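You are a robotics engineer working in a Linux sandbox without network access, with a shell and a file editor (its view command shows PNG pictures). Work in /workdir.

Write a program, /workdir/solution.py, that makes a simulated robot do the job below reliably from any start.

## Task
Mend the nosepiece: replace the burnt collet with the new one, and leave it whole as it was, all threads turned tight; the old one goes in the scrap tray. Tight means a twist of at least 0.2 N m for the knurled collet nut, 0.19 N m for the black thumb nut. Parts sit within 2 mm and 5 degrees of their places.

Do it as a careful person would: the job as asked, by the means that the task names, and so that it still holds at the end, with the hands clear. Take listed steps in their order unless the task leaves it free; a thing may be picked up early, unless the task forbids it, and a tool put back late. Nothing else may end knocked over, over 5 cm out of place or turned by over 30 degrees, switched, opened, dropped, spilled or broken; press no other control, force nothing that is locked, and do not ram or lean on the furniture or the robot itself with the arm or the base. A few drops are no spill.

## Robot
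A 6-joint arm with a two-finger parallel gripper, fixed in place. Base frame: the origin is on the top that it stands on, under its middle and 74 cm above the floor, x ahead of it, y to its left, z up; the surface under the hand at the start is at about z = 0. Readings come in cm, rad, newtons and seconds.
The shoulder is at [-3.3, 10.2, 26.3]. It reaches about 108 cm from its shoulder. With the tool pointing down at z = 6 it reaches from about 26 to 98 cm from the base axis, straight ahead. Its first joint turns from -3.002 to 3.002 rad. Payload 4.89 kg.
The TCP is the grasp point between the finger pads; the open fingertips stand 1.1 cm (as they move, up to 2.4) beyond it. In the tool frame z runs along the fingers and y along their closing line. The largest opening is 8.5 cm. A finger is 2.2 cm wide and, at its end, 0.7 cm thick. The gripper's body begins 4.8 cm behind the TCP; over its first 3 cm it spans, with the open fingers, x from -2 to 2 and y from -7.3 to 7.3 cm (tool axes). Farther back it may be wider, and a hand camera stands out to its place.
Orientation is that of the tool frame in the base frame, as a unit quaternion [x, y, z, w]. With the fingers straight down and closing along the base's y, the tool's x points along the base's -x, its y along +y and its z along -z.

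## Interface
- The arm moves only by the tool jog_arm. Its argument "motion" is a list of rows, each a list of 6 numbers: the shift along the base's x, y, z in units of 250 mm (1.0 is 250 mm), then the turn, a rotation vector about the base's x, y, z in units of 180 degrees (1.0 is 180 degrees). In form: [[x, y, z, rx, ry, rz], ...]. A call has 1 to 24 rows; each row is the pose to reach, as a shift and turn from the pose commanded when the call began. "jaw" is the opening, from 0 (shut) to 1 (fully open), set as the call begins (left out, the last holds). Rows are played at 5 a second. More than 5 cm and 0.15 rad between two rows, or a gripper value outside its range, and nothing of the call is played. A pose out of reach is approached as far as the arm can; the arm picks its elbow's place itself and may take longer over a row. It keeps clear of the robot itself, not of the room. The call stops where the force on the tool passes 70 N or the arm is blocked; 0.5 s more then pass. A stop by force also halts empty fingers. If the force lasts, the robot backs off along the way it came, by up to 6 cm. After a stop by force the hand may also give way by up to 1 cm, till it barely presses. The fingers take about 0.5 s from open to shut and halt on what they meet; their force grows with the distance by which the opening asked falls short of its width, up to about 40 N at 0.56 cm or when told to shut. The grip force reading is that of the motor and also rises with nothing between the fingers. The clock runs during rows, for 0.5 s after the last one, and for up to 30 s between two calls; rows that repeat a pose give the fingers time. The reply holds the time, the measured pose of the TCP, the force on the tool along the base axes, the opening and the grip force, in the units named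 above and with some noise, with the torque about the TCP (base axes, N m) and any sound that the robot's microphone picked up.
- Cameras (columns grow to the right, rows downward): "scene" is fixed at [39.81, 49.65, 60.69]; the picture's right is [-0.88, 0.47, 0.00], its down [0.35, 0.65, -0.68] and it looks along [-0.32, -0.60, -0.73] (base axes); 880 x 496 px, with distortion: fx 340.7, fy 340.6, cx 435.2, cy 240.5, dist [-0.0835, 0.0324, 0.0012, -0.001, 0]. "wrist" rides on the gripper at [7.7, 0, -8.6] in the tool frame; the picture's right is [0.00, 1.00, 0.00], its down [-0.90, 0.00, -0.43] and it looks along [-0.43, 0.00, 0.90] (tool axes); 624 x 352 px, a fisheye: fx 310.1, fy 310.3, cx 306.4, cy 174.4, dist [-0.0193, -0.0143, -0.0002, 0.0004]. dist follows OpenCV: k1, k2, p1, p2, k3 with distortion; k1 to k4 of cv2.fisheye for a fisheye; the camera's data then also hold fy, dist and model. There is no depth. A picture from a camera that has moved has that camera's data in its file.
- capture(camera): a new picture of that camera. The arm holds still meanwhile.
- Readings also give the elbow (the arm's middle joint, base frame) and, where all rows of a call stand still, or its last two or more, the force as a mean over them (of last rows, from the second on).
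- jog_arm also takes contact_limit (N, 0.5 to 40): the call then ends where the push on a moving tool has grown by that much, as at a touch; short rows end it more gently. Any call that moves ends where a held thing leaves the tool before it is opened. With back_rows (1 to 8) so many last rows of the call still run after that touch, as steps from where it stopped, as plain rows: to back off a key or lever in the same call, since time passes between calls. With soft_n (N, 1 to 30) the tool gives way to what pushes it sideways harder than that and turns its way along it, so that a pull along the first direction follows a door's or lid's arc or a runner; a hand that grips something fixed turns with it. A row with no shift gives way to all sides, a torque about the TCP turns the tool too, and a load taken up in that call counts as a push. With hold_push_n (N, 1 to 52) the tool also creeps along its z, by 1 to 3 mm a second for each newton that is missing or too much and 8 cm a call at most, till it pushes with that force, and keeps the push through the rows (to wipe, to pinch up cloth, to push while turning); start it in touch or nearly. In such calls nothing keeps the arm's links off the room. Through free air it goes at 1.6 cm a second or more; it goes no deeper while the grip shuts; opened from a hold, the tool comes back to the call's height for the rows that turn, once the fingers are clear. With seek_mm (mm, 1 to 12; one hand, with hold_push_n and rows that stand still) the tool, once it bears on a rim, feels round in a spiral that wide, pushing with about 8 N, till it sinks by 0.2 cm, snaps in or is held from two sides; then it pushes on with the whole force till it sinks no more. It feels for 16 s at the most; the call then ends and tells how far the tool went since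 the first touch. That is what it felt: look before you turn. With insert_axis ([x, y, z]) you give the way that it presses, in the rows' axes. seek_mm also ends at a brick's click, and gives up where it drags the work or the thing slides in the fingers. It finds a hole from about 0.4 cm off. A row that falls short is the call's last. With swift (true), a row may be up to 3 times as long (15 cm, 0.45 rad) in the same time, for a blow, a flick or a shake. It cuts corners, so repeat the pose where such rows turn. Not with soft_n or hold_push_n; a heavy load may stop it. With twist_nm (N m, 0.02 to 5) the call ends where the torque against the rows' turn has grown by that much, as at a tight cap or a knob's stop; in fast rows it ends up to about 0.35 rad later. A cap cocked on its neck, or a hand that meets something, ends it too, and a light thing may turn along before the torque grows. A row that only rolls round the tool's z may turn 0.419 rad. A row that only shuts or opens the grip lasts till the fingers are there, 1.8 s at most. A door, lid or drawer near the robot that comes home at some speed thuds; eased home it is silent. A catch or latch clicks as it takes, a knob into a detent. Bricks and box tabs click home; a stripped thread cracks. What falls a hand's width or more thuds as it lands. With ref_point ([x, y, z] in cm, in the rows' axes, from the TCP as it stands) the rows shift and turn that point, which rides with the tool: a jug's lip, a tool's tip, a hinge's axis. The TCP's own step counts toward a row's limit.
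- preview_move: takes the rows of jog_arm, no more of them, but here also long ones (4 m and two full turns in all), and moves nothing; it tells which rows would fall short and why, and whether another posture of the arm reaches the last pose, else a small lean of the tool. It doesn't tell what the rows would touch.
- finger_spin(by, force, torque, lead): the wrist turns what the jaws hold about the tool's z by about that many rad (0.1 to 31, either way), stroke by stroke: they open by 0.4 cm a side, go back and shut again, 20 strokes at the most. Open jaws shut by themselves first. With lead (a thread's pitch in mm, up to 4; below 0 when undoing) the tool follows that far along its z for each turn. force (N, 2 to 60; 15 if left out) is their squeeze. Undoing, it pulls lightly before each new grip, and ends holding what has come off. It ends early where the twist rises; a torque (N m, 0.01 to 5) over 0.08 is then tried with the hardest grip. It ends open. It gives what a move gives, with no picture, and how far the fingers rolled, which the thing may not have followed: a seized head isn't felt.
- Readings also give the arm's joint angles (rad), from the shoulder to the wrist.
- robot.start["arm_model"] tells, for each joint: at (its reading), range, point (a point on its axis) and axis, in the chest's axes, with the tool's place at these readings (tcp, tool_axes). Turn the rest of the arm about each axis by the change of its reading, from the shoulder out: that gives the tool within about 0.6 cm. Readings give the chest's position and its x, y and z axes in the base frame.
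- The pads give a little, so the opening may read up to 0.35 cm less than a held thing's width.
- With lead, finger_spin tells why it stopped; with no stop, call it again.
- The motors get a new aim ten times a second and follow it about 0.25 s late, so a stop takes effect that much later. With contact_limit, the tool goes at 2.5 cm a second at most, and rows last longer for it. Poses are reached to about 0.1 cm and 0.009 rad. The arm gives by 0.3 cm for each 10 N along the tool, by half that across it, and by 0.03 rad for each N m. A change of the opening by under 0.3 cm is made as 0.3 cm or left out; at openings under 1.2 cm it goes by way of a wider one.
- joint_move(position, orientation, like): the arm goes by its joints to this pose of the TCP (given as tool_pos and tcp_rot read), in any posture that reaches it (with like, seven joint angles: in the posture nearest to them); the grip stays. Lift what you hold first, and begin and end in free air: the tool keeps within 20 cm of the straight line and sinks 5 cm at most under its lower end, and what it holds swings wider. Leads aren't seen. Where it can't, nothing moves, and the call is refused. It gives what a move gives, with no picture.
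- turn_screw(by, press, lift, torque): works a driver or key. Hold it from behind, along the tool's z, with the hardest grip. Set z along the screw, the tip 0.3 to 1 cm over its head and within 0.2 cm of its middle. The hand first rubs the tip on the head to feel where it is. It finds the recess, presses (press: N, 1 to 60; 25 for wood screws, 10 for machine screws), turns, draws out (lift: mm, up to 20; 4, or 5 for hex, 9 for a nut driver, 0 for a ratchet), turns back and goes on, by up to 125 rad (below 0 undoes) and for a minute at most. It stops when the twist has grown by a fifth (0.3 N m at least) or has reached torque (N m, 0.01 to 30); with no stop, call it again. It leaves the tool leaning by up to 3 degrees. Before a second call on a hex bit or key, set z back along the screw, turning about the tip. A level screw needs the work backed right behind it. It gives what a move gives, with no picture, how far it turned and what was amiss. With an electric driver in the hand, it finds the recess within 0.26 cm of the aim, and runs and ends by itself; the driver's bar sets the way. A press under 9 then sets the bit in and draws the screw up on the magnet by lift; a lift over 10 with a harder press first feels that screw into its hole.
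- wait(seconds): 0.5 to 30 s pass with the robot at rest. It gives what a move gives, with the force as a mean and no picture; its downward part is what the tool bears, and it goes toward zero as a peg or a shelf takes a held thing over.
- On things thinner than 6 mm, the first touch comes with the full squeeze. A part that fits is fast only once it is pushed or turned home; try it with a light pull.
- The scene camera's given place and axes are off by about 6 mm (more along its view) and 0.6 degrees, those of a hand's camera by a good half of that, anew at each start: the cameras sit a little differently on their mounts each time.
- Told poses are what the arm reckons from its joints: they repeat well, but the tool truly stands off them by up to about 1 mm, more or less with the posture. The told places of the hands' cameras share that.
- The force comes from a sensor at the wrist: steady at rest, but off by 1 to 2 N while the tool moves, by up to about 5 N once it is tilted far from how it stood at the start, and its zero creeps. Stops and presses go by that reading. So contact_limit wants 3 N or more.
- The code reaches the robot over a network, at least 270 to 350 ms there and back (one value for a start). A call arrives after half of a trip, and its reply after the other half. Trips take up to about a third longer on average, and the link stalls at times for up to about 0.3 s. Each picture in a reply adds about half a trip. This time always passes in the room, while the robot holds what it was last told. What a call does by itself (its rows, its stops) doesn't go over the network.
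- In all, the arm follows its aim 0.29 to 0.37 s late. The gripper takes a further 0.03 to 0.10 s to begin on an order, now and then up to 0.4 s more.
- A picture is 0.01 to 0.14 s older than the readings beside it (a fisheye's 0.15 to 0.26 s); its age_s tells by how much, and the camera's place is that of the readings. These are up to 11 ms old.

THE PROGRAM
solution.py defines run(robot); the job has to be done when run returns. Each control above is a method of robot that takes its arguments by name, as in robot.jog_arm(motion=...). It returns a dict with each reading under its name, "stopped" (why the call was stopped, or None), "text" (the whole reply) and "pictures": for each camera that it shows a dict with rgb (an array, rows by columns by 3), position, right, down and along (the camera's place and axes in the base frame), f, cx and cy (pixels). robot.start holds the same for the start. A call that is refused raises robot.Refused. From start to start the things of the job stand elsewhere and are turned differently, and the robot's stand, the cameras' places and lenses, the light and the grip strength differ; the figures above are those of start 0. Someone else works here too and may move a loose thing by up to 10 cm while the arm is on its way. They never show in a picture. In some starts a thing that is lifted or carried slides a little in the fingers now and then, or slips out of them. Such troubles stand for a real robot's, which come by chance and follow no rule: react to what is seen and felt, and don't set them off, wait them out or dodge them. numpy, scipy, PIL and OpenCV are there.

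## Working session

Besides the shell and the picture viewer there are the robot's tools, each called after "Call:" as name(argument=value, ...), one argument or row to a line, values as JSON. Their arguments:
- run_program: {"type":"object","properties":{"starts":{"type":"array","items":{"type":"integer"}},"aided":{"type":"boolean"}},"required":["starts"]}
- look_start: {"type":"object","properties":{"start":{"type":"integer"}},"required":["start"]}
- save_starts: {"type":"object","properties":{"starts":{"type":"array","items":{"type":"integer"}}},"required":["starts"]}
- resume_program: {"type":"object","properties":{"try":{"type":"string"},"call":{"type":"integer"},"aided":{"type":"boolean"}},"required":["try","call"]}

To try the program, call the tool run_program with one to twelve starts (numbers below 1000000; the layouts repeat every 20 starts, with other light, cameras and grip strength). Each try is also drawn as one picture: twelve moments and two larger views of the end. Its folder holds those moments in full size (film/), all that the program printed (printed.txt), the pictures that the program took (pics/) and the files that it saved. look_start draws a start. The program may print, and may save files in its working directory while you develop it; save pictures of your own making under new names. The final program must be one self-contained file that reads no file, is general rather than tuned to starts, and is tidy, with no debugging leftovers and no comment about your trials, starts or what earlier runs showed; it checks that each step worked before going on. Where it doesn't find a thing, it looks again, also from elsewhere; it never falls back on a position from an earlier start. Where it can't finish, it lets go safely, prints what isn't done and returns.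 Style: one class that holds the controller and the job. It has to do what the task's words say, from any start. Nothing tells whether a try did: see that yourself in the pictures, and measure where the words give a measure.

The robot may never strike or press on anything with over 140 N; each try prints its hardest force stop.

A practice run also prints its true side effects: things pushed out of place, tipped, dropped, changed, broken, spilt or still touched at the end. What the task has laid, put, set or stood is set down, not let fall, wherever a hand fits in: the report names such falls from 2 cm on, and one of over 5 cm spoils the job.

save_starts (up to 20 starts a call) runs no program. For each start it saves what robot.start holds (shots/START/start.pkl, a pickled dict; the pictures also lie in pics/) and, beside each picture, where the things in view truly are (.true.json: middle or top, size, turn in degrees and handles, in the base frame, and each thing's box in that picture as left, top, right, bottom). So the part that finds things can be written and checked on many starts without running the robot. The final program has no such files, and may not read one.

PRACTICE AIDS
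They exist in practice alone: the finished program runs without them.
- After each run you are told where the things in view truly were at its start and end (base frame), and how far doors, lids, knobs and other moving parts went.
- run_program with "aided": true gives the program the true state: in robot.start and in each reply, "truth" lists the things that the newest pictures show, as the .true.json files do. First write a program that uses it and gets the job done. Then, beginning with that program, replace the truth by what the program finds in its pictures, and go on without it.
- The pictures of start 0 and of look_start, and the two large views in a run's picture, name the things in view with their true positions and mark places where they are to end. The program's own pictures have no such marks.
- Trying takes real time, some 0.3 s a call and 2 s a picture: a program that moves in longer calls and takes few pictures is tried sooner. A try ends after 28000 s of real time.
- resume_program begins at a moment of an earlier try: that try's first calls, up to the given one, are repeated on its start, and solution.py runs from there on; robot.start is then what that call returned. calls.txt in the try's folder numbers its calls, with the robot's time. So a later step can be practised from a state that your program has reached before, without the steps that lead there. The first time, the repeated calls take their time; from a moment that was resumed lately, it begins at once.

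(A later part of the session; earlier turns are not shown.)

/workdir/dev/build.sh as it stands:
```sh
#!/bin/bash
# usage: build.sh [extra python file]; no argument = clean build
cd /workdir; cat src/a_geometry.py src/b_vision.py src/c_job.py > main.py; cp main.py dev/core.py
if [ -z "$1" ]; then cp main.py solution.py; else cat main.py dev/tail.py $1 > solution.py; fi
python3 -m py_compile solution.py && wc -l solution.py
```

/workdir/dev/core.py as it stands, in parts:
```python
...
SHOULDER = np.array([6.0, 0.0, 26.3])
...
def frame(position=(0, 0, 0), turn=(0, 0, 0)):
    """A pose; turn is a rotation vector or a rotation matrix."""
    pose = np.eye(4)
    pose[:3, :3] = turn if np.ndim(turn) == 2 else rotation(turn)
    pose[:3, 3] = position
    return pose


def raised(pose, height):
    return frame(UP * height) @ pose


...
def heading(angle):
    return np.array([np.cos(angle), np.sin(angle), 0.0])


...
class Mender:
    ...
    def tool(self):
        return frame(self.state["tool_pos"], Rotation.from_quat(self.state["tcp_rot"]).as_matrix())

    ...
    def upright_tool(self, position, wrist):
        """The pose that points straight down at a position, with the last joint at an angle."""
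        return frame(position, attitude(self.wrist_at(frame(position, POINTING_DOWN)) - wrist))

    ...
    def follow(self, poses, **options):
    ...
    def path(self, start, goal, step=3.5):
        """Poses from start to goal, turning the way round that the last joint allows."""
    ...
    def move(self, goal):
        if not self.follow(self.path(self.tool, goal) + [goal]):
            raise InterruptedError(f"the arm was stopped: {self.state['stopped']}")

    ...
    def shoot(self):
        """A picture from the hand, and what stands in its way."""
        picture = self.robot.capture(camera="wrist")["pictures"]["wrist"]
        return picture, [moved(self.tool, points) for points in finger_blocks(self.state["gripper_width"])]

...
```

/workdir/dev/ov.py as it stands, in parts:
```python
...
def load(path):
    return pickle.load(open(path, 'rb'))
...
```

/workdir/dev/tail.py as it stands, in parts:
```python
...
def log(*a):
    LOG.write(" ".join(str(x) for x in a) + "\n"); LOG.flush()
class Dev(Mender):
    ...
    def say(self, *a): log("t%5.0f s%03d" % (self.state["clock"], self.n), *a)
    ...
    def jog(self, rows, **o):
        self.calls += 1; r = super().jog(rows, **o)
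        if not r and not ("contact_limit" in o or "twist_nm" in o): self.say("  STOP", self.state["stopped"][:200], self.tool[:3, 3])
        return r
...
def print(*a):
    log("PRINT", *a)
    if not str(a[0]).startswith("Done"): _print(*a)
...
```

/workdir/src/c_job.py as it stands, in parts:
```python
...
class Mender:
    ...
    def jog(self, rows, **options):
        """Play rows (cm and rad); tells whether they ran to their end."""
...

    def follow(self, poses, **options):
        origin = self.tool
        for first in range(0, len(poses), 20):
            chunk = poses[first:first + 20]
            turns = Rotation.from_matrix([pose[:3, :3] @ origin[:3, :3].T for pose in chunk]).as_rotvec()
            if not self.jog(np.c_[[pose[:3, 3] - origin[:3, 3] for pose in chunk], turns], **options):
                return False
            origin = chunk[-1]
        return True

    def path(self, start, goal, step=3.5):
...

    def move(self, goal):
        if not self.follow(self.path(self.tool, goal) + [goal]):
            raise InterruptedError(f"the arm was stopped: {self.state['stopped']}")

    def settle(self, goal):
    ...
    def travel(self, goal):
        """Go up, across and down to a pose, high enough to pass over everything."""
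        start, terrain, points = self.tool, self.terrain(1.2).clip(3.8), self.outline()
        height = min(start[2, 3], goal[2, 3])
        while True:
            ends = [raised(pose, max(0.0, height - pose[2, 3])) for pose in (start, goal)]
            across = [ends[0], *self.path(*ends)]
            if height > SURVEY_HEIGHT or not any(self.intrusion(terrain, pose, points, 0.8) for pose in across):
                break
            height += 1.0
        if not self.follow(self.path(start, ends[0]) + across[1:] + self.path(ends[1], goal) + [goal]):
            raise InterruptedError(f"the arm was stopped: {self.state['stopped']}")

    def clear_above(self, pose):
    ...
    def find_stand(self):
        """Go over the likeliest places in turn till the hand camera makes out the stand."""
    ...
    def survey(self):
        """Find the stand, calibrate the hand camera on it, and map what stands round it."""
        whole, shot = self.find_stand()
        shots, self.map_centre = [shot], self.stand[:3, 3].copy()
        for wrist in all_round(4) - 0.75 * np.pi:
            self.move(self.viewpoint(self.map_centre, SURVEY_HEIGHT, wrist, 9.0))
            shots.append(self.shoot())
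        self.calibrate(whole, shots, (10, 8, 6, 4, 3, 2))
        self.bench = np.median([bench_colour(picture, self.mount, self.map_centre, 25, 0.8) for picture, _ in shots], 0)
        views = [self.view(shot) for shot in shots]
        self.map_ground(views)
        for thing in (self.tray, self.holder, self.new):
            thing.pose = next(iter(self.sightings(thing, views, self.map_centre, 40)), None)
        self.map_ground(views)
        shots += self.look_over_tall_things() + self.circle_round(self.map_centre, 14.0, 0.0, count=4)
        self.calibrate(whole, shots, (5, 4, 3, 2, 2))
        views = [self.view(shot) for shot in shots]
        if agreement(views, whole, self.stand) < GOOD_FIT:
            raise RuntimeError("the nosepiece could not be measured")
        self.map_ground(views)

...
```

View /workdir/viz/g.png

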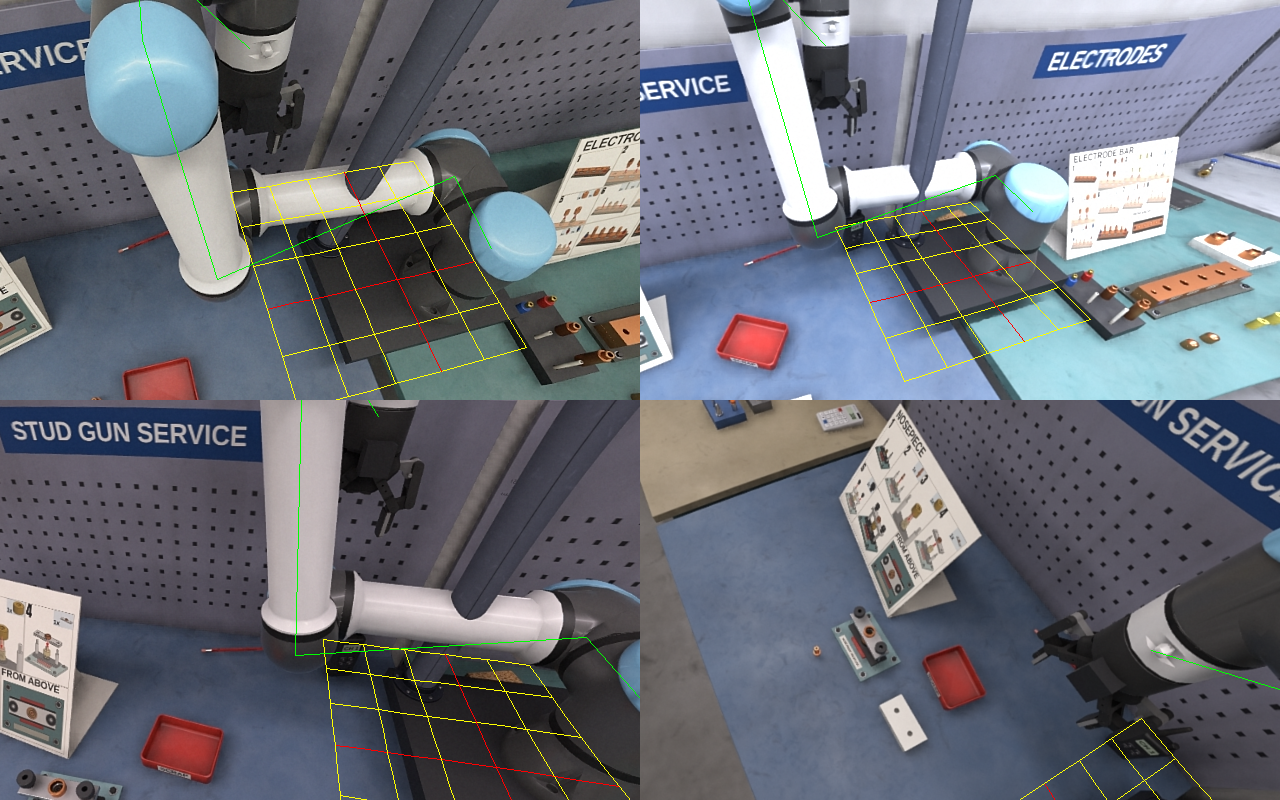

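```bash
cd /workdir; cat > dev/x_probe.py <<'E'
def run(robot):
    m = Dev(robot)
    def pv(*pts):
        rows = [[*(np.array(p[:3]) / 25), *(np.array(p[3:] or (0, 0, 0)) / 180)] for p in pts]
        log(pts, "\n    ", robot.preview_move(motion=rows)["text"].replace("\n", " | ")[:700])
    pv((2, 0, 0), (4, 0, 0), (8, 0, 0), (16, 0, 0))
    pv((0, 0, 10), (2, 0, 10), (4, 0, 10), (8, 0, 10), (16, 0, 10), (30, 0, 10))
    pv((0, 0, 24), (2, 0, 24), (4, 0, 24), (8, 0, 24), (16, 0, 24), (30, 0, 24))
    pv((0, 0, 30), (0, 8, 34), (4, 8, 34), (8, 8, 34), (16, 8, 34), (30, 8, 34))
    pv((0, 0, 30), (1, 8, 36), (2, 16, 40), (3, 24, 42), (4, 32, 42), (5, 40, 42), (6, 48, 42), (8, 60, 36))
    pv((0, 0, 24), (0, 0, 24, 90, 0, 0), (0, 20, 50, 90, 0, 0), (2, 40, 60, 90, 0, 0), (4, 60, 60, 90, 0, 0), (6, 80, 50, 90, 0, 0))
    m.follow(m.path(m.tool, raised(m.tool, 28)))
    for w in (0, 1.5, 2.8):
        m.move(m.upright_tool(m.tool[:3, 3], w)); m.shoot()
E
dev/build.sh dev/x_probe.py
```

```text
1457 solution.py
```

Call:
run_program(
  starts=[117],
  aided=true,
)

```text
start 117: the program ran to its end; ended at 17 s after 13 calls; force stops 0; side effects: none; picture: runs/031_start117/film.png
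truly, at the start (base frame, cm): new collet middle [29.0, -58.5, 2.0], turned -82.0 degrees; aluminium foot middle [19.9, -75.0, 7.5], turned 90.0 degrees; knurled collet nut middle [19.9, -75.0, 5.1], turned 90.0 degrees; black thumb nut middle [19.9, -79.8, 8.6], turned 90.0 degrees; black thumb nut middle [19.9, -70.2, 8.6], turned 90.0 degrees; burnt collet middle [19.9, -75.0, 5.6], turned 90.0 degrees; gun scrap top [4.5, -58.8, 0.4], turned 61.0 degrees; two-way radio middle [-19.1, -28.0, 9.2], turned 102.0 degrees; pencil middle [-22.1, -51.0, 0.4], turned 102.0 degrees
truly, at the end (base frame, cm): new collet middle [29.0, -58.5, 2.0], turned -82.0 degrees; aluminium foot middle [19.9, -75.0, 7.5], turned 90.0 degrees; knurled collet nut middle [19.9, -75.0, 5.1], turned 90.0 degrees; black thumb nut middle [19.9, -79.8, 8.6], turned 90.0 degrees; black thumb nut middle [19.9, -70.2, 8.6], turned 90.0 degrees; burnt collet middle [19.9, -75.0, 5.6], turned 90.0 degrees; gun scrap top [4.5, -58.8, 0.4], turned 61.0 degrees
```

```bash
cd /workdir; cat runs/031_start117/log.txt; ls runs/031_start117/pics
```

```text
((2, 0, 0), (4, 0, 0), (8, 0, 0), (16, 0, 0)) 
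     would fall short: row 1, 2, 3, 4 (row 1: the arm would meet the robot's body; short by 1.9 cm and 0.0 rad; no clear posture reaches the last pose from here; it does with the tool turned by [0.0, 0.262, 0.0] rad about the base axes)
((0, 0, 10), (2, 0, 10), (4, 0, 10), (8, 0, 10), (16, 0, 10), (30, 0, 10)) 
     would fall short: row 2, 3, 4, 5, 6 (row 2: the arm would meet the robot's body; short by 1.9 cm and 0.0 rad; another posture of the arm reaches the last pose)
((0, 0, 24), (2, 0, 24), (4, 0, 24), (8, 0, 24), (16, 0, 24), (30, 0, 24)) 
     would fall short: row 2, 3, 4, 5, 6 (row 2: the arm would meet the robot's body; short by 1.9 cm and 0.0 rad; no clear posture reaches the last pose from here; it does with the tool turned by [-0.192, 0.192, 0.0] rad about the base axes)
((0, 0, 30), (0, 8, 34), (4, 8, 34), (8, 8, 34), (16, 8, 34), (30, 8, 34)) 
     would fall short: row 1, 2, 3, 4, 5, 6 (row 1: the arm would meet the robot's body; short by 2.0 cm and 0.0 rad; another posture of the arm reaches the last pose)
((0, 0, 30), (1, 8, 36), (2, 16, 40), (3, 24, 42), (4, 32, 42), (5, 40, 42), (6, 48, 42), (8, 60, 36)) 
     would fall short: row 1, 2, 3, 4, 5, 6, 7, 8 (row 1: the arm would meet the robot's body; short by 2.0 cm and 0.0 rad; another posture of the arm reaches the last pose)
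((0, 0, 24), (0, 0, 24, 90, 0, 0), (0, 20, 50, 90, 0, 0), (2, 40, 60, 90, 0, 0), (4, 60, 60, 90, 0, 0), (6, 80, 50, 90, 0, 0)) 
     would fall short: row 2, 3, 4, 5, 6 (row 2: the arm would meet the robot's body; short by 0.0 cm and 1.536 rad; another posture of the arm reaches the last pose)
000_scene.json
000_scene.png
000_wrist.json
000_wrist.png
010_wrist.json
010_wrist.png
013_wrist.json
013_wrist.png
015_wrist.json
015_wrist.png
```

```bash
cd /workdir; python3 - <<'E'
import cv2,numpy as np
ims=[cv2.imread(f'runs/031_start117/pics/{n}_wrist.png') for n in ('000','010','013','015')]
cv2.imwrite('viz/g.png',np.vstack([np.hstack(ims[:2]),np.hstack(ims[2:])]))
E
cat runs/031_start117/pics/013_wrist.json; cat runs/031_start117/calls.txt
```

```text
{"position": [-20.64, -36.12, 74.88], "right": [0.0723, 0.9974, -0.0001], "down": [0.9001, -0.0652, 0.4308], "along": [0.4297, -0.0312, -0.9024], "f": 310.1, "cx": 306.4, "cy": 174.4, "fy": 310.3, "dist": [-0.0193, -0.0143, -0.0002, 0.0004], "model": "fisheye", "age_s": 0.184}1 0.2 s preview_move
2 0.6 s preview_move
3 0.9 s preview_move
4 1.2 s preview_move
5 1.6 s preview_move
6 1.9 s preview_move
7 5.6 s jog_arm
8 8.9 s jog_arm
9 9.3 s capture
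10 12.8 s jog_arm
11 13.2 s capture
12 16.5 s jog_arm
13 17.0 s capture
```

View /workdir/viz/g.png

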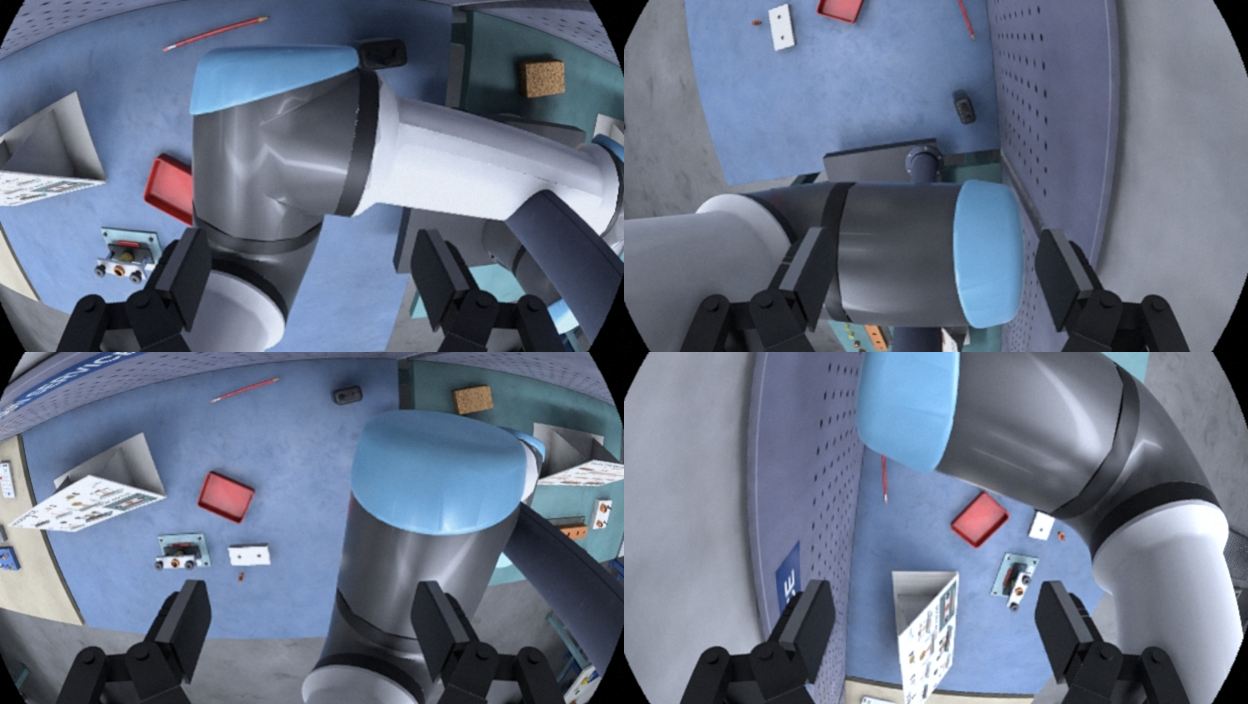

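```bash
cd /workdir; python3 - <<'E'
import cv2,numpy as np,json
def ray(name,px):
    p=json.load(open(f'runs/031_start117/pics/{name}.json'))
    K=np.array([[p['f'],0,p['cx']],[0,p['fy'],p['cy']],[0,0,1]]); D=np.array(p['dist'])
    u=(cv2.fisheye.undistortPoints if p['model']=='fisheye' else cv2.undistortPoints)(np.array([[px]],float),K,D)[0,0]
    d=u[0]*np.array(p['right'])+u[1]*np.array(p['down'])+np.array(p['along']); return np.array(p['position']),d
def on(name,px,ax,v):
    o,d=ray(name,px); return (o+d*(v-o[ax])/d[ax]).round(1)
print('board foot',on('010_wrist',(999-624,140),2,0),on('010_wrist',(993-624,50),2,0))
for x in(-26,-28,-30,-32): print(x,'top',on('010_wrist',(1118-624,100),0,x),on('015_wrist',(748-624,520-352),0,x),on('000_scene',(480,34),0,x))
print('post',on('010_wrist',(924-624,158),2,0),on('010_wrist',(924-624,158),2,2),on('000_scene',(508,243),2,2))
for z in (40,50,60,70): print(z,on('013_wrist',(600,600-352),2,z),on('010_wrist',(915-624,345),2,z))
E
python3 - <<'E'
import cv2,numpy as np
ims=[cv2.imread(f'/workdir/runs/031_start117/pics/{n}.png') for n in ('010_wrist','013_wrist')]
cv2.imwrite('/workdir/viz/g.png',cv2.resize(np.vstack(ims),None,fx=1.7,fy=1.7))
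E
```

```text
board foot [-28.  -16.2   0. ] [-28.6 -39.4   0. ]
-26 top [-26.  -39.5  57. ] [-26.  -39.7  56.8] [-26.  -21.8  52. ]
-28 top [-28.  -38.7  54. ] [-28.  -41.5  53.7] [-28.  -20.9  51.7]
-30 top [-30.  -37.9  51. ] [-30.  -43.4  50.5] [-30.  -20.1  51.4]
-32 top [-32.  -37.1  48.1] [-32.  -45.2  47.4] [-32.  -19.2  51.2]
post [ -8. -14.   0.] [ -8.2 -14.8   2. ] [-14.9 -12.5   2. ]
40 [21.6 34.4 40. ] [-3.2  8.8 40. ]
50 [ 9.5 14.2 50. ] [-6.3 -6.5 50. ]
60 [-2.6 -6.  60. ] [ -9.4 -21.7  60. ]
70 [-14.7 -26.3  70. ] [-12.5 -36.9  70. ]
```

View /workdir/viz/g.png

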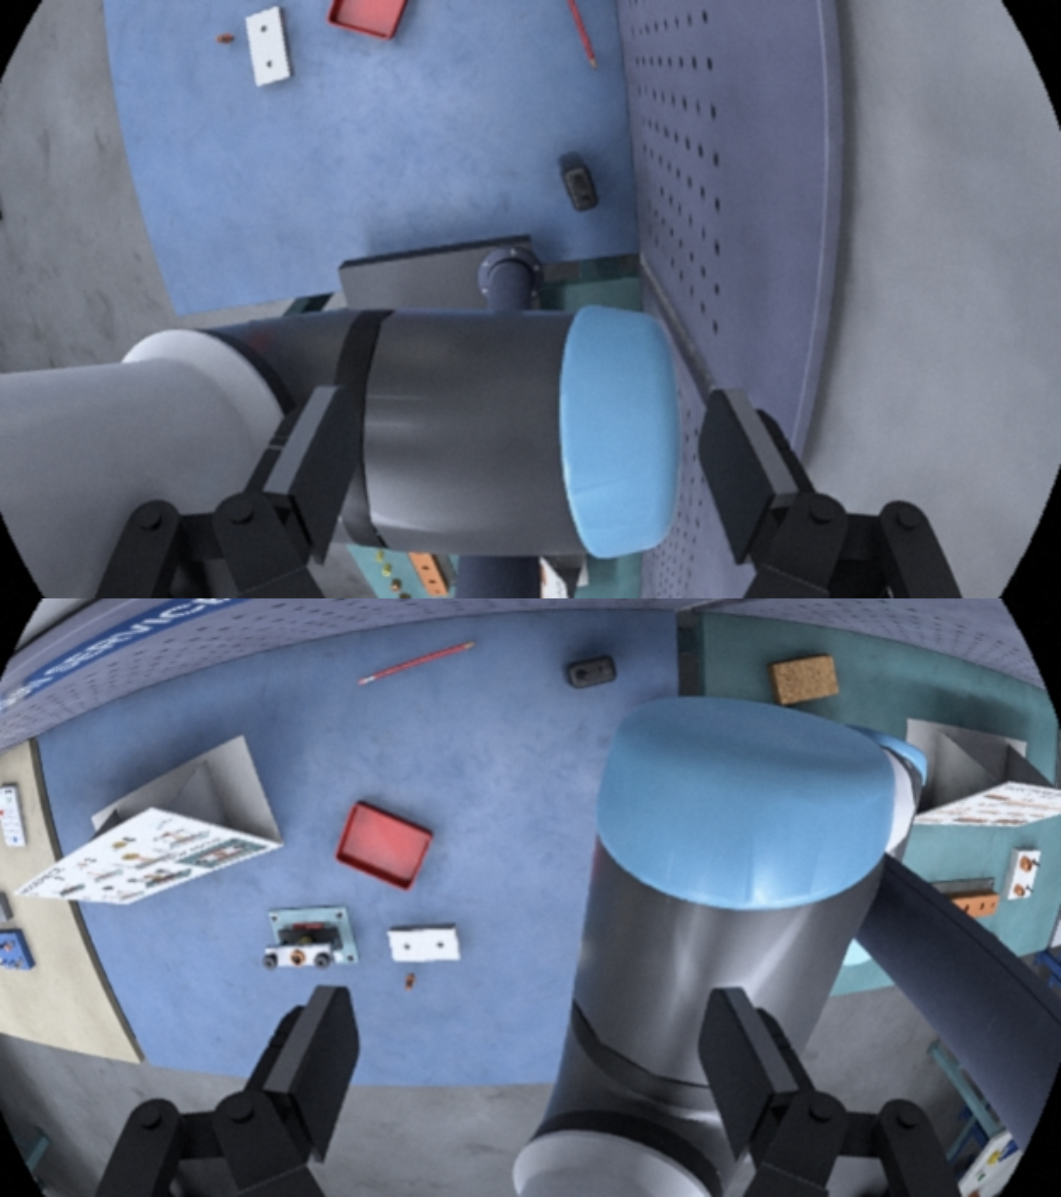

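```bash
cd /workdir; cat > dev/x_probe.py <<'E'
def run(robot):
    m = Dev(robot); A = robot.start["arm_model"]; q0 = np.array(A["at"])
    def fk(q):
        T = np.eye(4)
        for p, a, d in zip(A["point"], A["axis"], np.array(q) - q0):
            T = T @ frame(p) @ frame(turn=np.array(a) * d) @ frame(-np.array(p))
        return frame([0, 0, 26.3]) @ T @ frame(A["tcp"], np.array(A["tool_axes"]).T)
    def pv(tag, *qs, n=8):
        qs = [q0, *[np.array(q) for q in qs]]; k = 24 // (len(qs) - 1)
        path = [a + (b - a) * s for a, b in zip(qs, qs[1:]) for s in np.arange(1, k + 1) / k]; T0 = fk(q0)
        rows = [[*((T[:3, 3] - T0[:3, 3]) / 25), *(Rotation.from_matrix(T[:3, :3] @ T0[:3, :3].T).as_rotvec() / np.pi)] for T in map(fk, path)]
        try: t = robot.preview_move(motion=rows)["text"].replace("\n", " | ")
        except robot.Refused as e: t = "refused " + str(e)
        import re; f = re.search(r"row (\d+)", t)
        log(tag, path[int(f.group(1)) - 1] if f else "", t[t.find("("):][:150] if f else t[:100])
    for j in (0, 1, 3, 4, 5, 6):
        for d in (-0.6, 0.6):
            q = q0.copy(); q[j] += d; pv((j, d), q)
    for q1 in (1.42, 1.38, 1.33, 1.2, 1.0, 0.7):
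        for q3, q4, q5 in ((0.3, -0.5, 1.57), (0.3, 1.5, 1.57), (0.8, 1.5, 1.57), (1.4, 2.0, 1.57)):
            pv(("up", q1, q3, q4), [q1, -1.3, 0, q3, q4, q5, 1.43], [q1, 0.2, 0, q3, q4, q5, 1.43])
E
dev/build.sh dev/x_probe.py
```

```text
1464 solution.py
```

Call:
run_program(
  starts=[117],
  aided=true,
)

```text
start 117: the program ran to its end; ended at 14 s after 36 calls; force stops 0; side effects: none; picture: runs/032_start117/film.png
truly, at the start (base frame, cm): new collet middle [29.0, -58.5, 2.0], turned -82.0 degrees; aluminium foot middle [19.9, -75.0, 7.5], turned 90.0 degrees; knurled collet nut middle [19.9, -75.0, 5.1], turned 90.0 degrees; black thumb nut middle [19.9, -79.8, 8.6], turned 90.0 degrees; black thumb nut middle [19.9, -70.2, 8.6], turned 90.0 degrees; burnt collet middle [19.9, -75.0, 5.6], turned 90.0 degrees; gun scrap top [4.5, -58.8, 0.4], turned 61.0 degrees; two-way radio middle [-19.1, -28.0, 9.2], turned 102.0 degrees; pencil middle [-22.1, -51.0, 0.4], turned 102.0 degrees
truly, at the end (base frame, cm): new collet middle [29.0, -58.5, 2.0], turned -82.0 degrees; aluminium foot middle [19.9, -75.0, 7.5], turned 90.0 degrees; knurled collet nut middle [19.9, -75.0, 5.1], turned 90.0 degrees; black thumb nut middle [19.9, -79.8, 8.6], turned 90.0 degrees; black thumb nut middle [19.9, -70.2, 8.6], turned 90.0 degrees; burnt collet middle [19.9, -75.0, 5.6], turned 90.0 degrees; gun scrap top [4.5, -58.8, 0.4], turned 61.0 degrees; two-way radio middle [-19.1, -28.0, 9.2], turned 102.0 degrees; pencil middle [-22.1, -51.0, 0.4], turned 102.0 degrees
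```

```bash
cd /workdir; cut -c1-200 runs/032_start117/log.txt
```

```text
(0, -0.6)  every row is in reach
(0, 0.6) [ 1.45 -1.63  0.    1.46 -0.17  1.57  1.43] (row 1: the arm would meet the robot's body; short by 0.9 cm and 0.017 rad; another posture of the arm reaches the last pose)
(1, -0.6) [ 1.43 -1.68  0.    1.46 -0.17  1.57  1.43] (row 2: joint 2 at its end (1 is at the shoulder); short by 0.8 cm and 0.017 rad; no clear posture reaches the last pose from here)
(1, 0.6) [ 1.43 -1.31  0.    1.46 -0.17  1.57  1.43] (row 13: the arm would meet the robot's body; short by 1.0 cm and 0.017 rad; no clear posture reaches the last pose from here)
(3, -0.6)  every row is in reach
(3, 0.6) [ 1.43 -1.63  0.    1.84 -0.17  1.57  1.43] (row 15: the arm would meet the robot's body; short by 0.7 cm and 0.052 rad; no clear posture reaches the last pose from here)
(4, -0.6)  every row is in reach
(4, 0.6)  every row is in reach
(5, -0.6)  every row is in reach
(5, 0.6) [ 1.43 -1.63  0.    1.46 -0.17  1.87  1.43] (row 12: the arm would meet the robot's body; short by 0.5 cm and 0.017 rad; no clear posture reaches the last pose from here; it does with the too
(6, -0.6)  every row is in reach
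(6, 0.6)  every row is in reach
('up', 1.42, 0.3, -0.5) [ 1.42 -0.68  0.    0.3  -0.5   1.57  1.43] (row 17: the arm would meet the robot's body; short by 7.0 cm and 0.14 rad; another posture of the arm reaches the last pose)
('up', 1.42, 0.3, 1.5) [ 1.42 -0.68  0.    0.3   1.5   1.57  1.43] (row 17: the arm would meet the robot's body; short by 11.1 cm and 0.122 rad; another posture of the arm reaches the last pose)
('up', 1.42, 0.8, 1.5) [ 1.42 -0.68  0.    0.8   1.5   1.57  1.43] (row 17: the arm would meet the robot's body; short by 9.6 cm and 0.14 rad; another posture of the arm reaches the last pose)
('up', 1.42, 1.4, 2.0) [ 1.43 -1.55  0.    1.45  0.38  1.57  1.43] (row 3: the arm would meet the robot's body; short by 0.4 cm and 0.017 rad; another posture of the arm reaches the last pose)
('up', 1.38, 0.3, -0.5) [ 1.38 -0.8   0.    0.3  -0.5   1.57  1.43] (row 16: the arm would meet the robot's body; short by 0.6 cm and 0.017 rad; another posture of the arm reaches the last pose)
('up', 1.38, 0.3, 1.5) [ 1.38 -0.8   0.    0.3   1.5   1.57  1.43] (row 16: the arm would meet the robot's body; short by 0.6 cm and 0.0 rad; another posture of the arm reaches the last pose)
('up', 1.38, 0.8, 1.5) [ 1.38 -0.8   0.    0.8   1.5   1.57  1.43] (row 16: the arm would meet the robot's body; short by 0.6 cm and 0.0 rad; another posture of the arm reaches the last pose)
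('up', 1.38, 1.4, 2.0) [ 1.42 -1.55  0.    1.45  0.38  1.57  1.43] (row 3: the arm would meet the robot's body; short by 0.4 cm and 0.017 rad; another posture of the arm reaches the last pose)
('up', 1.33, 0.3, -0.5) [ 1.33 -0.8   0.    0.3  -0.5   1.57  1.43] (row 16: the arm would meet the robot's body; short by 1.0 cm and 0.017 rad; another posture of the arm reaches the last pose)
('up', 1.33, 0.3, 1.5) [ 1.33 -0.8   0.    0.3   1.5   1.57  1.43] (row 16: the arm would meet the robot's body; short by 1.2 cm and 0.017 rad; another posture of the arm reaches the last pose)
('up', 1.33, 0.8, 1.5) [ 1.33 -0.8   0.    0.8   1.5   1.57  1.43] (row 16: the arm would meet the robot's body; short by 1.4 cm and 0.017 rad; another posture of the arm reaches the last pose)
('up', 1.33, 1.4, 2.0) [ 1.4  -1.55  0.    1.45  0.38  1.57  1.43] (row 3: the arm would meet the robot's body; short by 0.5 cm and 0.017 rad; another posture of the arm reaches the last pose)
('up', 1.2, 0.3, -0.5) [ 1.2  -0.8   0.    0.3  -0.5   1.57  1.43] (row 16: the arm would meet the robot's body; short by 1.5 cm and 0.017 rad; another posture of the arm reaches the last pose)
('up', 1.2, 0.3, 1.5) [ 1.2  -0.8   0.    0.3   1.5   1.57  1.43] (row 16: the arm would meet the robot's body; short by 2.2 cm and 0.017 rad; another posture of the arm reaches the last pose)
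('up', 1.2, 0.8, 1.5) [ 1.2  -0.8   0.    0.8   1.5   1.57  1.43] (row 16: the arm would meet the robot's body; short by 2.1 cm and 0.035 rad; another posture of the arm reaches the last pose)
('up', 1.2, 1.4, 2.0) [ 1.35 -1.52  0.    1.44  0.56  1.57  1.43] (row 4: the arm would meet the robot's body; short by 6.1 cm and 0.175 rad; another posture of the arm reaches the last pose)
('up', 1.0, 0.3, -0.5) [ 1.   -0.8   0.    0.3  -0.5   1.57  1.43] (row 16: the arm would meet the robot's body; short by 2.8 cm and 0.052 rad; another posture of the arm reaches the last pose)
('up', 1.0, 0.3, 1.5) [ 1.   -0.8   0.    0.3   1.5   1.57  1.43] (row 16: the arm would meet the robot's body; short by 3.7 cm and 0.035 rad; another posture of the arm reaches the last pose)
('up', 1.0, 0.8, 1.5) [ 1.   -0.8   0.    0.8   1.5   1.57  1.43] (row 16: the arm would meet the robot's body; short by 6.8 cm and 0.087 rad; another posture of the arm reaches the last pose)
('up', 1.0, 1.4, 2.0) [ 1.21 -1.47  0.    1.43  0.92  1.57  1.43] (row 6: the arm would meet the robot's body; short by 2.1 cm and 0.052 rad; another posture of the arm reaches the last pose)
('up', 0.7, 0.3, -0.5) [ 0.7  -0.68  0.    0.3  -0.5   1.57  1.43] (row 17: the arm would meet the robot's body; short by 5.4 cm and 0.105 rad; another posture of the arm reaches the last pose)
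('up', 0.7, 0.3, 1.5) [ 0.7  -0.68  0.    0.3   1.5   1.57  1.43] (row 17: the arm would meet the robot's body; short by 7.9 cm and 0.087 rad; another posture of the arm reaches the last pose)
('up', 0.7, 0.8, 1.5) [ 0.7  -0.8   0.    0.8   1.5   1.57  1.43] (row 16: the arm would meet the robot's body; short by 2.6 cm and 0.035 rad; another posture of the arm reaches the last pose)
('up', 0.7, 1.4, 2.0) [ 0.7  -1.05  0.    1.4   2.    1.57  1.43] (row 14: the arm would meet the robot's body; short by 7.1 cm and 0.105 rad; another posture of the arm reaches the last pose)
```

Call:
save_starts(
  starts=[300,301,302,303,304,305,306,307,308,309,310,311,312,313,314,315,316,318,319,321],
)

```text
shots/300: start.pkl, pics/000_scene.true.json, pics/000_wrist.true.json
shots/301: start.pkl, pics/000_scene.true.json, pics/000_wrist.true.json
shots/302: start.pkl, pics/000_scene.true.json, pics/000_wrist.true.json
shots/303: start.pkl, pics/000_scene.true.json, pics/000_wrist.true.json
shots/304: start.pkl, pics/000_scene.true.json, pics/000_wrist.true.json
shots/305: start.pkl, pics/000_scene.true.json, pics/000_wrist.true.json
shots/306: start.pkl, pics/000_scene.true.json, pics/000_wrist.true.json
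shots/307: start.pkl, pics/000_scene.true.json, pics/000_wrist.true.json
shots/308: start.pkl, pics/000_scene.true.json, pics/000_wrist.true.json
shots/309: start.pkl, pics/000_scene.true.json, pics/000_wrist.true.json
shots/310: start.pkl, pics/000_scene.true.json, pics/000_wrist.true.json
shots/311: start.pkl, pics/000_scene.true.json, pics/000_wrist.true.json
shots/312: start.pkl, pics/000_scene.true.json, pics/000_wrist.true.json
shots/313: start.pkl, pics/000_scene.true.json, pics/000_wrist.true.json
shots/314: start.pkl, pics/000_scene.true.json, pics/000_wrist.true.json
shots/315: start.pkl, pics/000_scene.true.json, pics/000_wrist.true.json
shots/316: start.pkl, pics/000_scene.true.json, pics/000_wrist.true.json
shots/318: start.pkl, pics/000_scene.true.json, pics/000_wrist.true.json
shots/319: start.pkl, pics/000_scene.true.json, pics/000_wrist.true.json
shots/321: start.pkl, pics/000_scene.true.json, pics/000_wrist.true.json
```

Call:
save_starts(
  starts=[326,331,332,334,336,337,341,346,351,352,354,356,357,361,366,371,372,374,376,377],
)

```text
shots/326: start.pkl, pics/000_scene.true.json, pics/000_wrist.true.json
shots/331: start.pkl, pics/000_scene.true.json, pics/000_wrist.true.json
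shots/332: start.pkl, pics/000_scene.true.json, pics/000_wrist.true.json
shots/334: start.pkl, pics/000_scene.true.json, pics/000_wrist.true.json
shots/336: start.pkl, pics/000_scene.true.json, pics/000_wrist.true.json
shots/337: start.pkl, pics/000_scene.true.json, pics/000_wrist.true.json
shots/341: start.pkl, pics/000_scene.true.json, pics/000_wrist.true.json
shots/346: start.pkl, pics/000_scene.true.json, pics/000_wrist.true.json
shots/351: start.pkl, pics/000_scene.true.json, pics/000_wrist.true.json
shots/352: start.pkl, pics/000_scene.true.json, pics/000_wrist.true.json
shots/354: start.pkl, pics/000_scene.true.json, pics/000_wrist.true.json
shots/356: start.pkl, pics/000_scene.true.json, pics/000_wrist.true.json
shots/357: start.pkl, pics/000_scene.true.json, pics/000_wrist.true.json
shots/361: start.pkl, pics/000_scene.true.json, pics/000_wrist.true.json
shots/366: start.pkl, pics/000_scene.true.json, pics/000_wrist.true.json
shots/371: start.pkl, pics/000_scene.true.json, pics/000_wrist.true.json
shots/372: start.pkl, pics/000_scene.true.json, pics/000_wrist.true.json
shots/374: start.pkl, pics/000_scene.true.json, pics/000_wrist.true.json
shots/376: start.pkl, pics/000_scene.true.json, pics/000_wrist.true.json
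shots/377: start.pkl, pics/000_scene.true.json, pics/000_wrist.true.json
```

Call:
save_starts(
  starts=[381,386,391,392,394,396,397,401,406,411,412,414,416,417,421,426,431,432,434,436],
)

```text
shots/381: start.pkl, pics/000_scene.true.json, pics/000_wrist.true.json
shots/386: start.pkl, pics/000_scene.true.json, pics/000_wrist.true.json
shots/391: start.pkl, pics/000_scene.true.json, pics/000_wrist.true.json
shots/392: start.pkl, pics/000_scene.true.json, pics/000_wrist.true.json
shots/394: start.pkl, pics/000_scene.true.json, pics/000_wrist.true.json
shots/396: start.pkl, pics/000_scene.true.json, pics/000_wrist.true.json
shots/397: start.pkl, pics/000_scene.true.json, pics/000_wrist.true.json
shots/401: start.pkl, pics/000_scene.true.json, pics/000_wrist.true.json
shots/406: start.pkl, pics/000_scene.true.json, pics/000_wrist.true.json
shots/411: start.pkl, pics/000_scene.true.json, pics/000_wrist.true.json
shots/412: start.pkl, pics/000_scene.true.json, pics/000_wrist.true.json
shots/414: start.pkl, pics/000_scene.true.json, pics/000_wrist.true.json
shots/416: start.pkl, pics/000_scene.true.json, pics/000_wrist.true.json
shots/417: start.pkl, pics/000_scene.true.json, pics/000_wrist.true.json
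shots/421: start.pkl, pics/000_scene.true.json, pics/000_wrist.true.json
shots/426: start.pkl, pics/000_scene.true.json, pics/000_wrist.true.json
shots/431: start.pkl, pics/000_scene.true.json, pics/000_wrist.true.json
shots/432: start.pkl, pics/000_scene.true.json, pics/000_wrist.true.json
shots/434: start.pkl, pics/000_scene.true.json, pics/000_wrist.true.json
shots/436: start.pkl, pics/000_scene.true.json, pics/000_wrist.true.json
```

```bash
cd /workdir; python3 - <<'E'
import pickle,glob,numpy as np
rows=[]
for p in glob.glob('shots/*/start.pkl'):
    n=int(p.split('/')[1]); s=pickle.load(open(p,'rb'))
    rows.append((n%20,n,np.round(s['joint angles'],2).tolist(),np.round(s['tool_pos'],0).tolist(),np.round(s['elbow'],0).tolist()))
rows.sort()
for r in rows:
    j=r[2]
    odd = j[1]<-0.4 or j[1]>0.5 or r[4][2]<60 or abs(j[0])>2.0 or r[3][2]<26 or r[3][0]<-3
    if odd: print(r)
print(len(rows))
import json
for n in range(20):
    t=json.load(open(glob.glob(f'shots/{200+n}/pics/000_scene.true.json')[0]))
    t=t if isinstance(t,list) else t.get('things',t)
    print(n,[x.get('centre') for x in t if x['name']=='aluminium foot'],end='; ')
E
```

```text
(1, 221, [1.46, -1.63, 0.0, 1.47, -0.16, 1.57, 1.46], [-12.0, -37.0, 38.0], [1.0, -42.0, 24.0])
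(1, 401, [-1.96, 0.73, 0.0, 0.88, 1.61, 1.57, -1.96], [-11.0, -77.0, 32.0], [-4.0, -26.0, 58.0])
(12, 32, [1.48, -1.63, 0.0, 1.47, -0.16, 1.57, 1.48], [-11.0, -37.0, 38.0], [1.0, -42.0, 24.0])
(12, 112, [-2.01, 0.75, 0.0, 0.7, 1.44, 1.57, -2.01], [-15.0, -76.0, 38.0], [-6.0, -26.0, 57.0])
(12, 132, [1.44, -1.63, 0.0, 1.47, -0.16, 1.57, 1.44], [-12.0, -37.0, 38.0], [-0.0, -42.0, 24.0])
(17, 117, [1.43, -1.63, 0.0, 1.46, -0.17, 1.57, 1.43], [-13.0, -37.0, 38.0], [-1.0, -42.0, 24.0])
(17, 357, [-1.95, 0.73, 0.0, 0.8, 1.53, 1.57, -1.95], [-10.0, -77.0, 36.0], [-4.0, -26.0, 58.0])
180
0 [[75.0, 10.0, 7.6]]; 1 [[20.0, -75.0, 7.5]]; 2 [[80.0, -5.0, 7.6]]; 3 [[75.0, 5.0, 7.6]]; 4 [[75.0, -5.0, 7.6]]; 5 [[75.0, -5.0, 7.6]]; 6 [[75.0, 0.0, 7.6]]; 7 [[75.0, 10.0, 7.6]]; 8 [[75.0, -10.0, 7.6]]; 9 [[75.0, 0.0, 7.6]]; 10 [[75.0, 0.0, 7.6]]; 11 [[75.0, 0.0, 7.6]]; 12 [[20.0, -75.0, 7.5]]; 13 [[80.0, -5.0, 7.6]]; 14 [[75.0, 0.0, 7.6]]; 15 [[75.0, 10.0, 7.6]]; 16 [[75.0, 5.0, 7.6]]; 17 [[20.0, -75.0, 7.5]]; 18 [[75.0, 0.0, 7.6]]; 19 [[75.0, 10.0, 7.6]]; 
```

```bash
cd /workdir; python3 - <<'E'
p='src/c_job.py'; s=open(p).read()
def rep(a,b):
    global s
    assert s.count(a)==1,(s.count(a),a); s=s.replace(a,b)
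rep('''    def follow(self, poses, **options):
        origin = self.tool
''','''    def follow(self, poses, **options):
        """Take the tool through poses; tells whether it got to their end."""
        origin = self.tool
''')
rep('''            if not self.jog(np.c_[[pose[:3, 3] - origin[:3, 3] for pose in chunk], turns], **options):
                return False
            origin = chunk[-1]
        return True
''','''            played = self.jog(np.c_[[pose[:3, 3] - origin[:3, 3] for pose in chunk], turns], **options)
            origin = chunk[-1]
            if not played or norm(self.tool[:3, 3] - origin[:3, 3]) > 2.0:
                return False
        return True
''')
rep('''    def move(self, goal):
        if not self.follow(self.path(self.tool, goal) + [goal]):
            raise InterruptedError(f"the arm was stopped: {self.state['stopped']}")
''','''    def move(self, *goals):
        """Go straight to each pose in turn."""
        legs = [self.path(start, goal) for start, goal in zip((self.tool, *goals), goals)]
        if not self.follow(sum(legs, []) + [goals[-1]]):
            raise InterruptedError(f"the arm did not get there ({self.state['stopped'] or 'out of reach'})")
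''')
rep('''        if not self.follow(self.path(start, ends[0]) + across[1:] + self.path(ends[1], goal) + [goal]):
            raise InterruptedError(f"the arm was stopped: {self.state['stopped']}")
''','''        self.move(*ends, goal)
''')
rep('''        whole, shot = self.find_stand()
''','''        if heading(self.state["joint angles"][0]) @ (self.tool[:3, 3] - SHOULDER) < 0:
            raise RuntimeError("the arm stands bent over backwards, with no safe way round the robot's post")
        whole, shot = self.find_stand()
''')
open(p,'w').write(s)
p='dev/tail.py'; s=open(p).read()
rep('''        if not r and not ("contact_limit"''','''        if "out of reach" in self.state["text"]: self.say("  SHORT", self.tool[:3, 3], [l for l in self.state["text"].split("\\n") if "out of reach" in l][0][:200])
        if not r and not ("contact_limit"''')
open(p,'w').write(s)
E
cat dev/x_full.py; dev/build.sh dev/x_full.py; df -h /workdir | tail -1
```

```text
def run(robot):
    guarded(Dev(robot).run)
1451 solution.py
/dev/vda        252G  8.6G   73G  11% /
```

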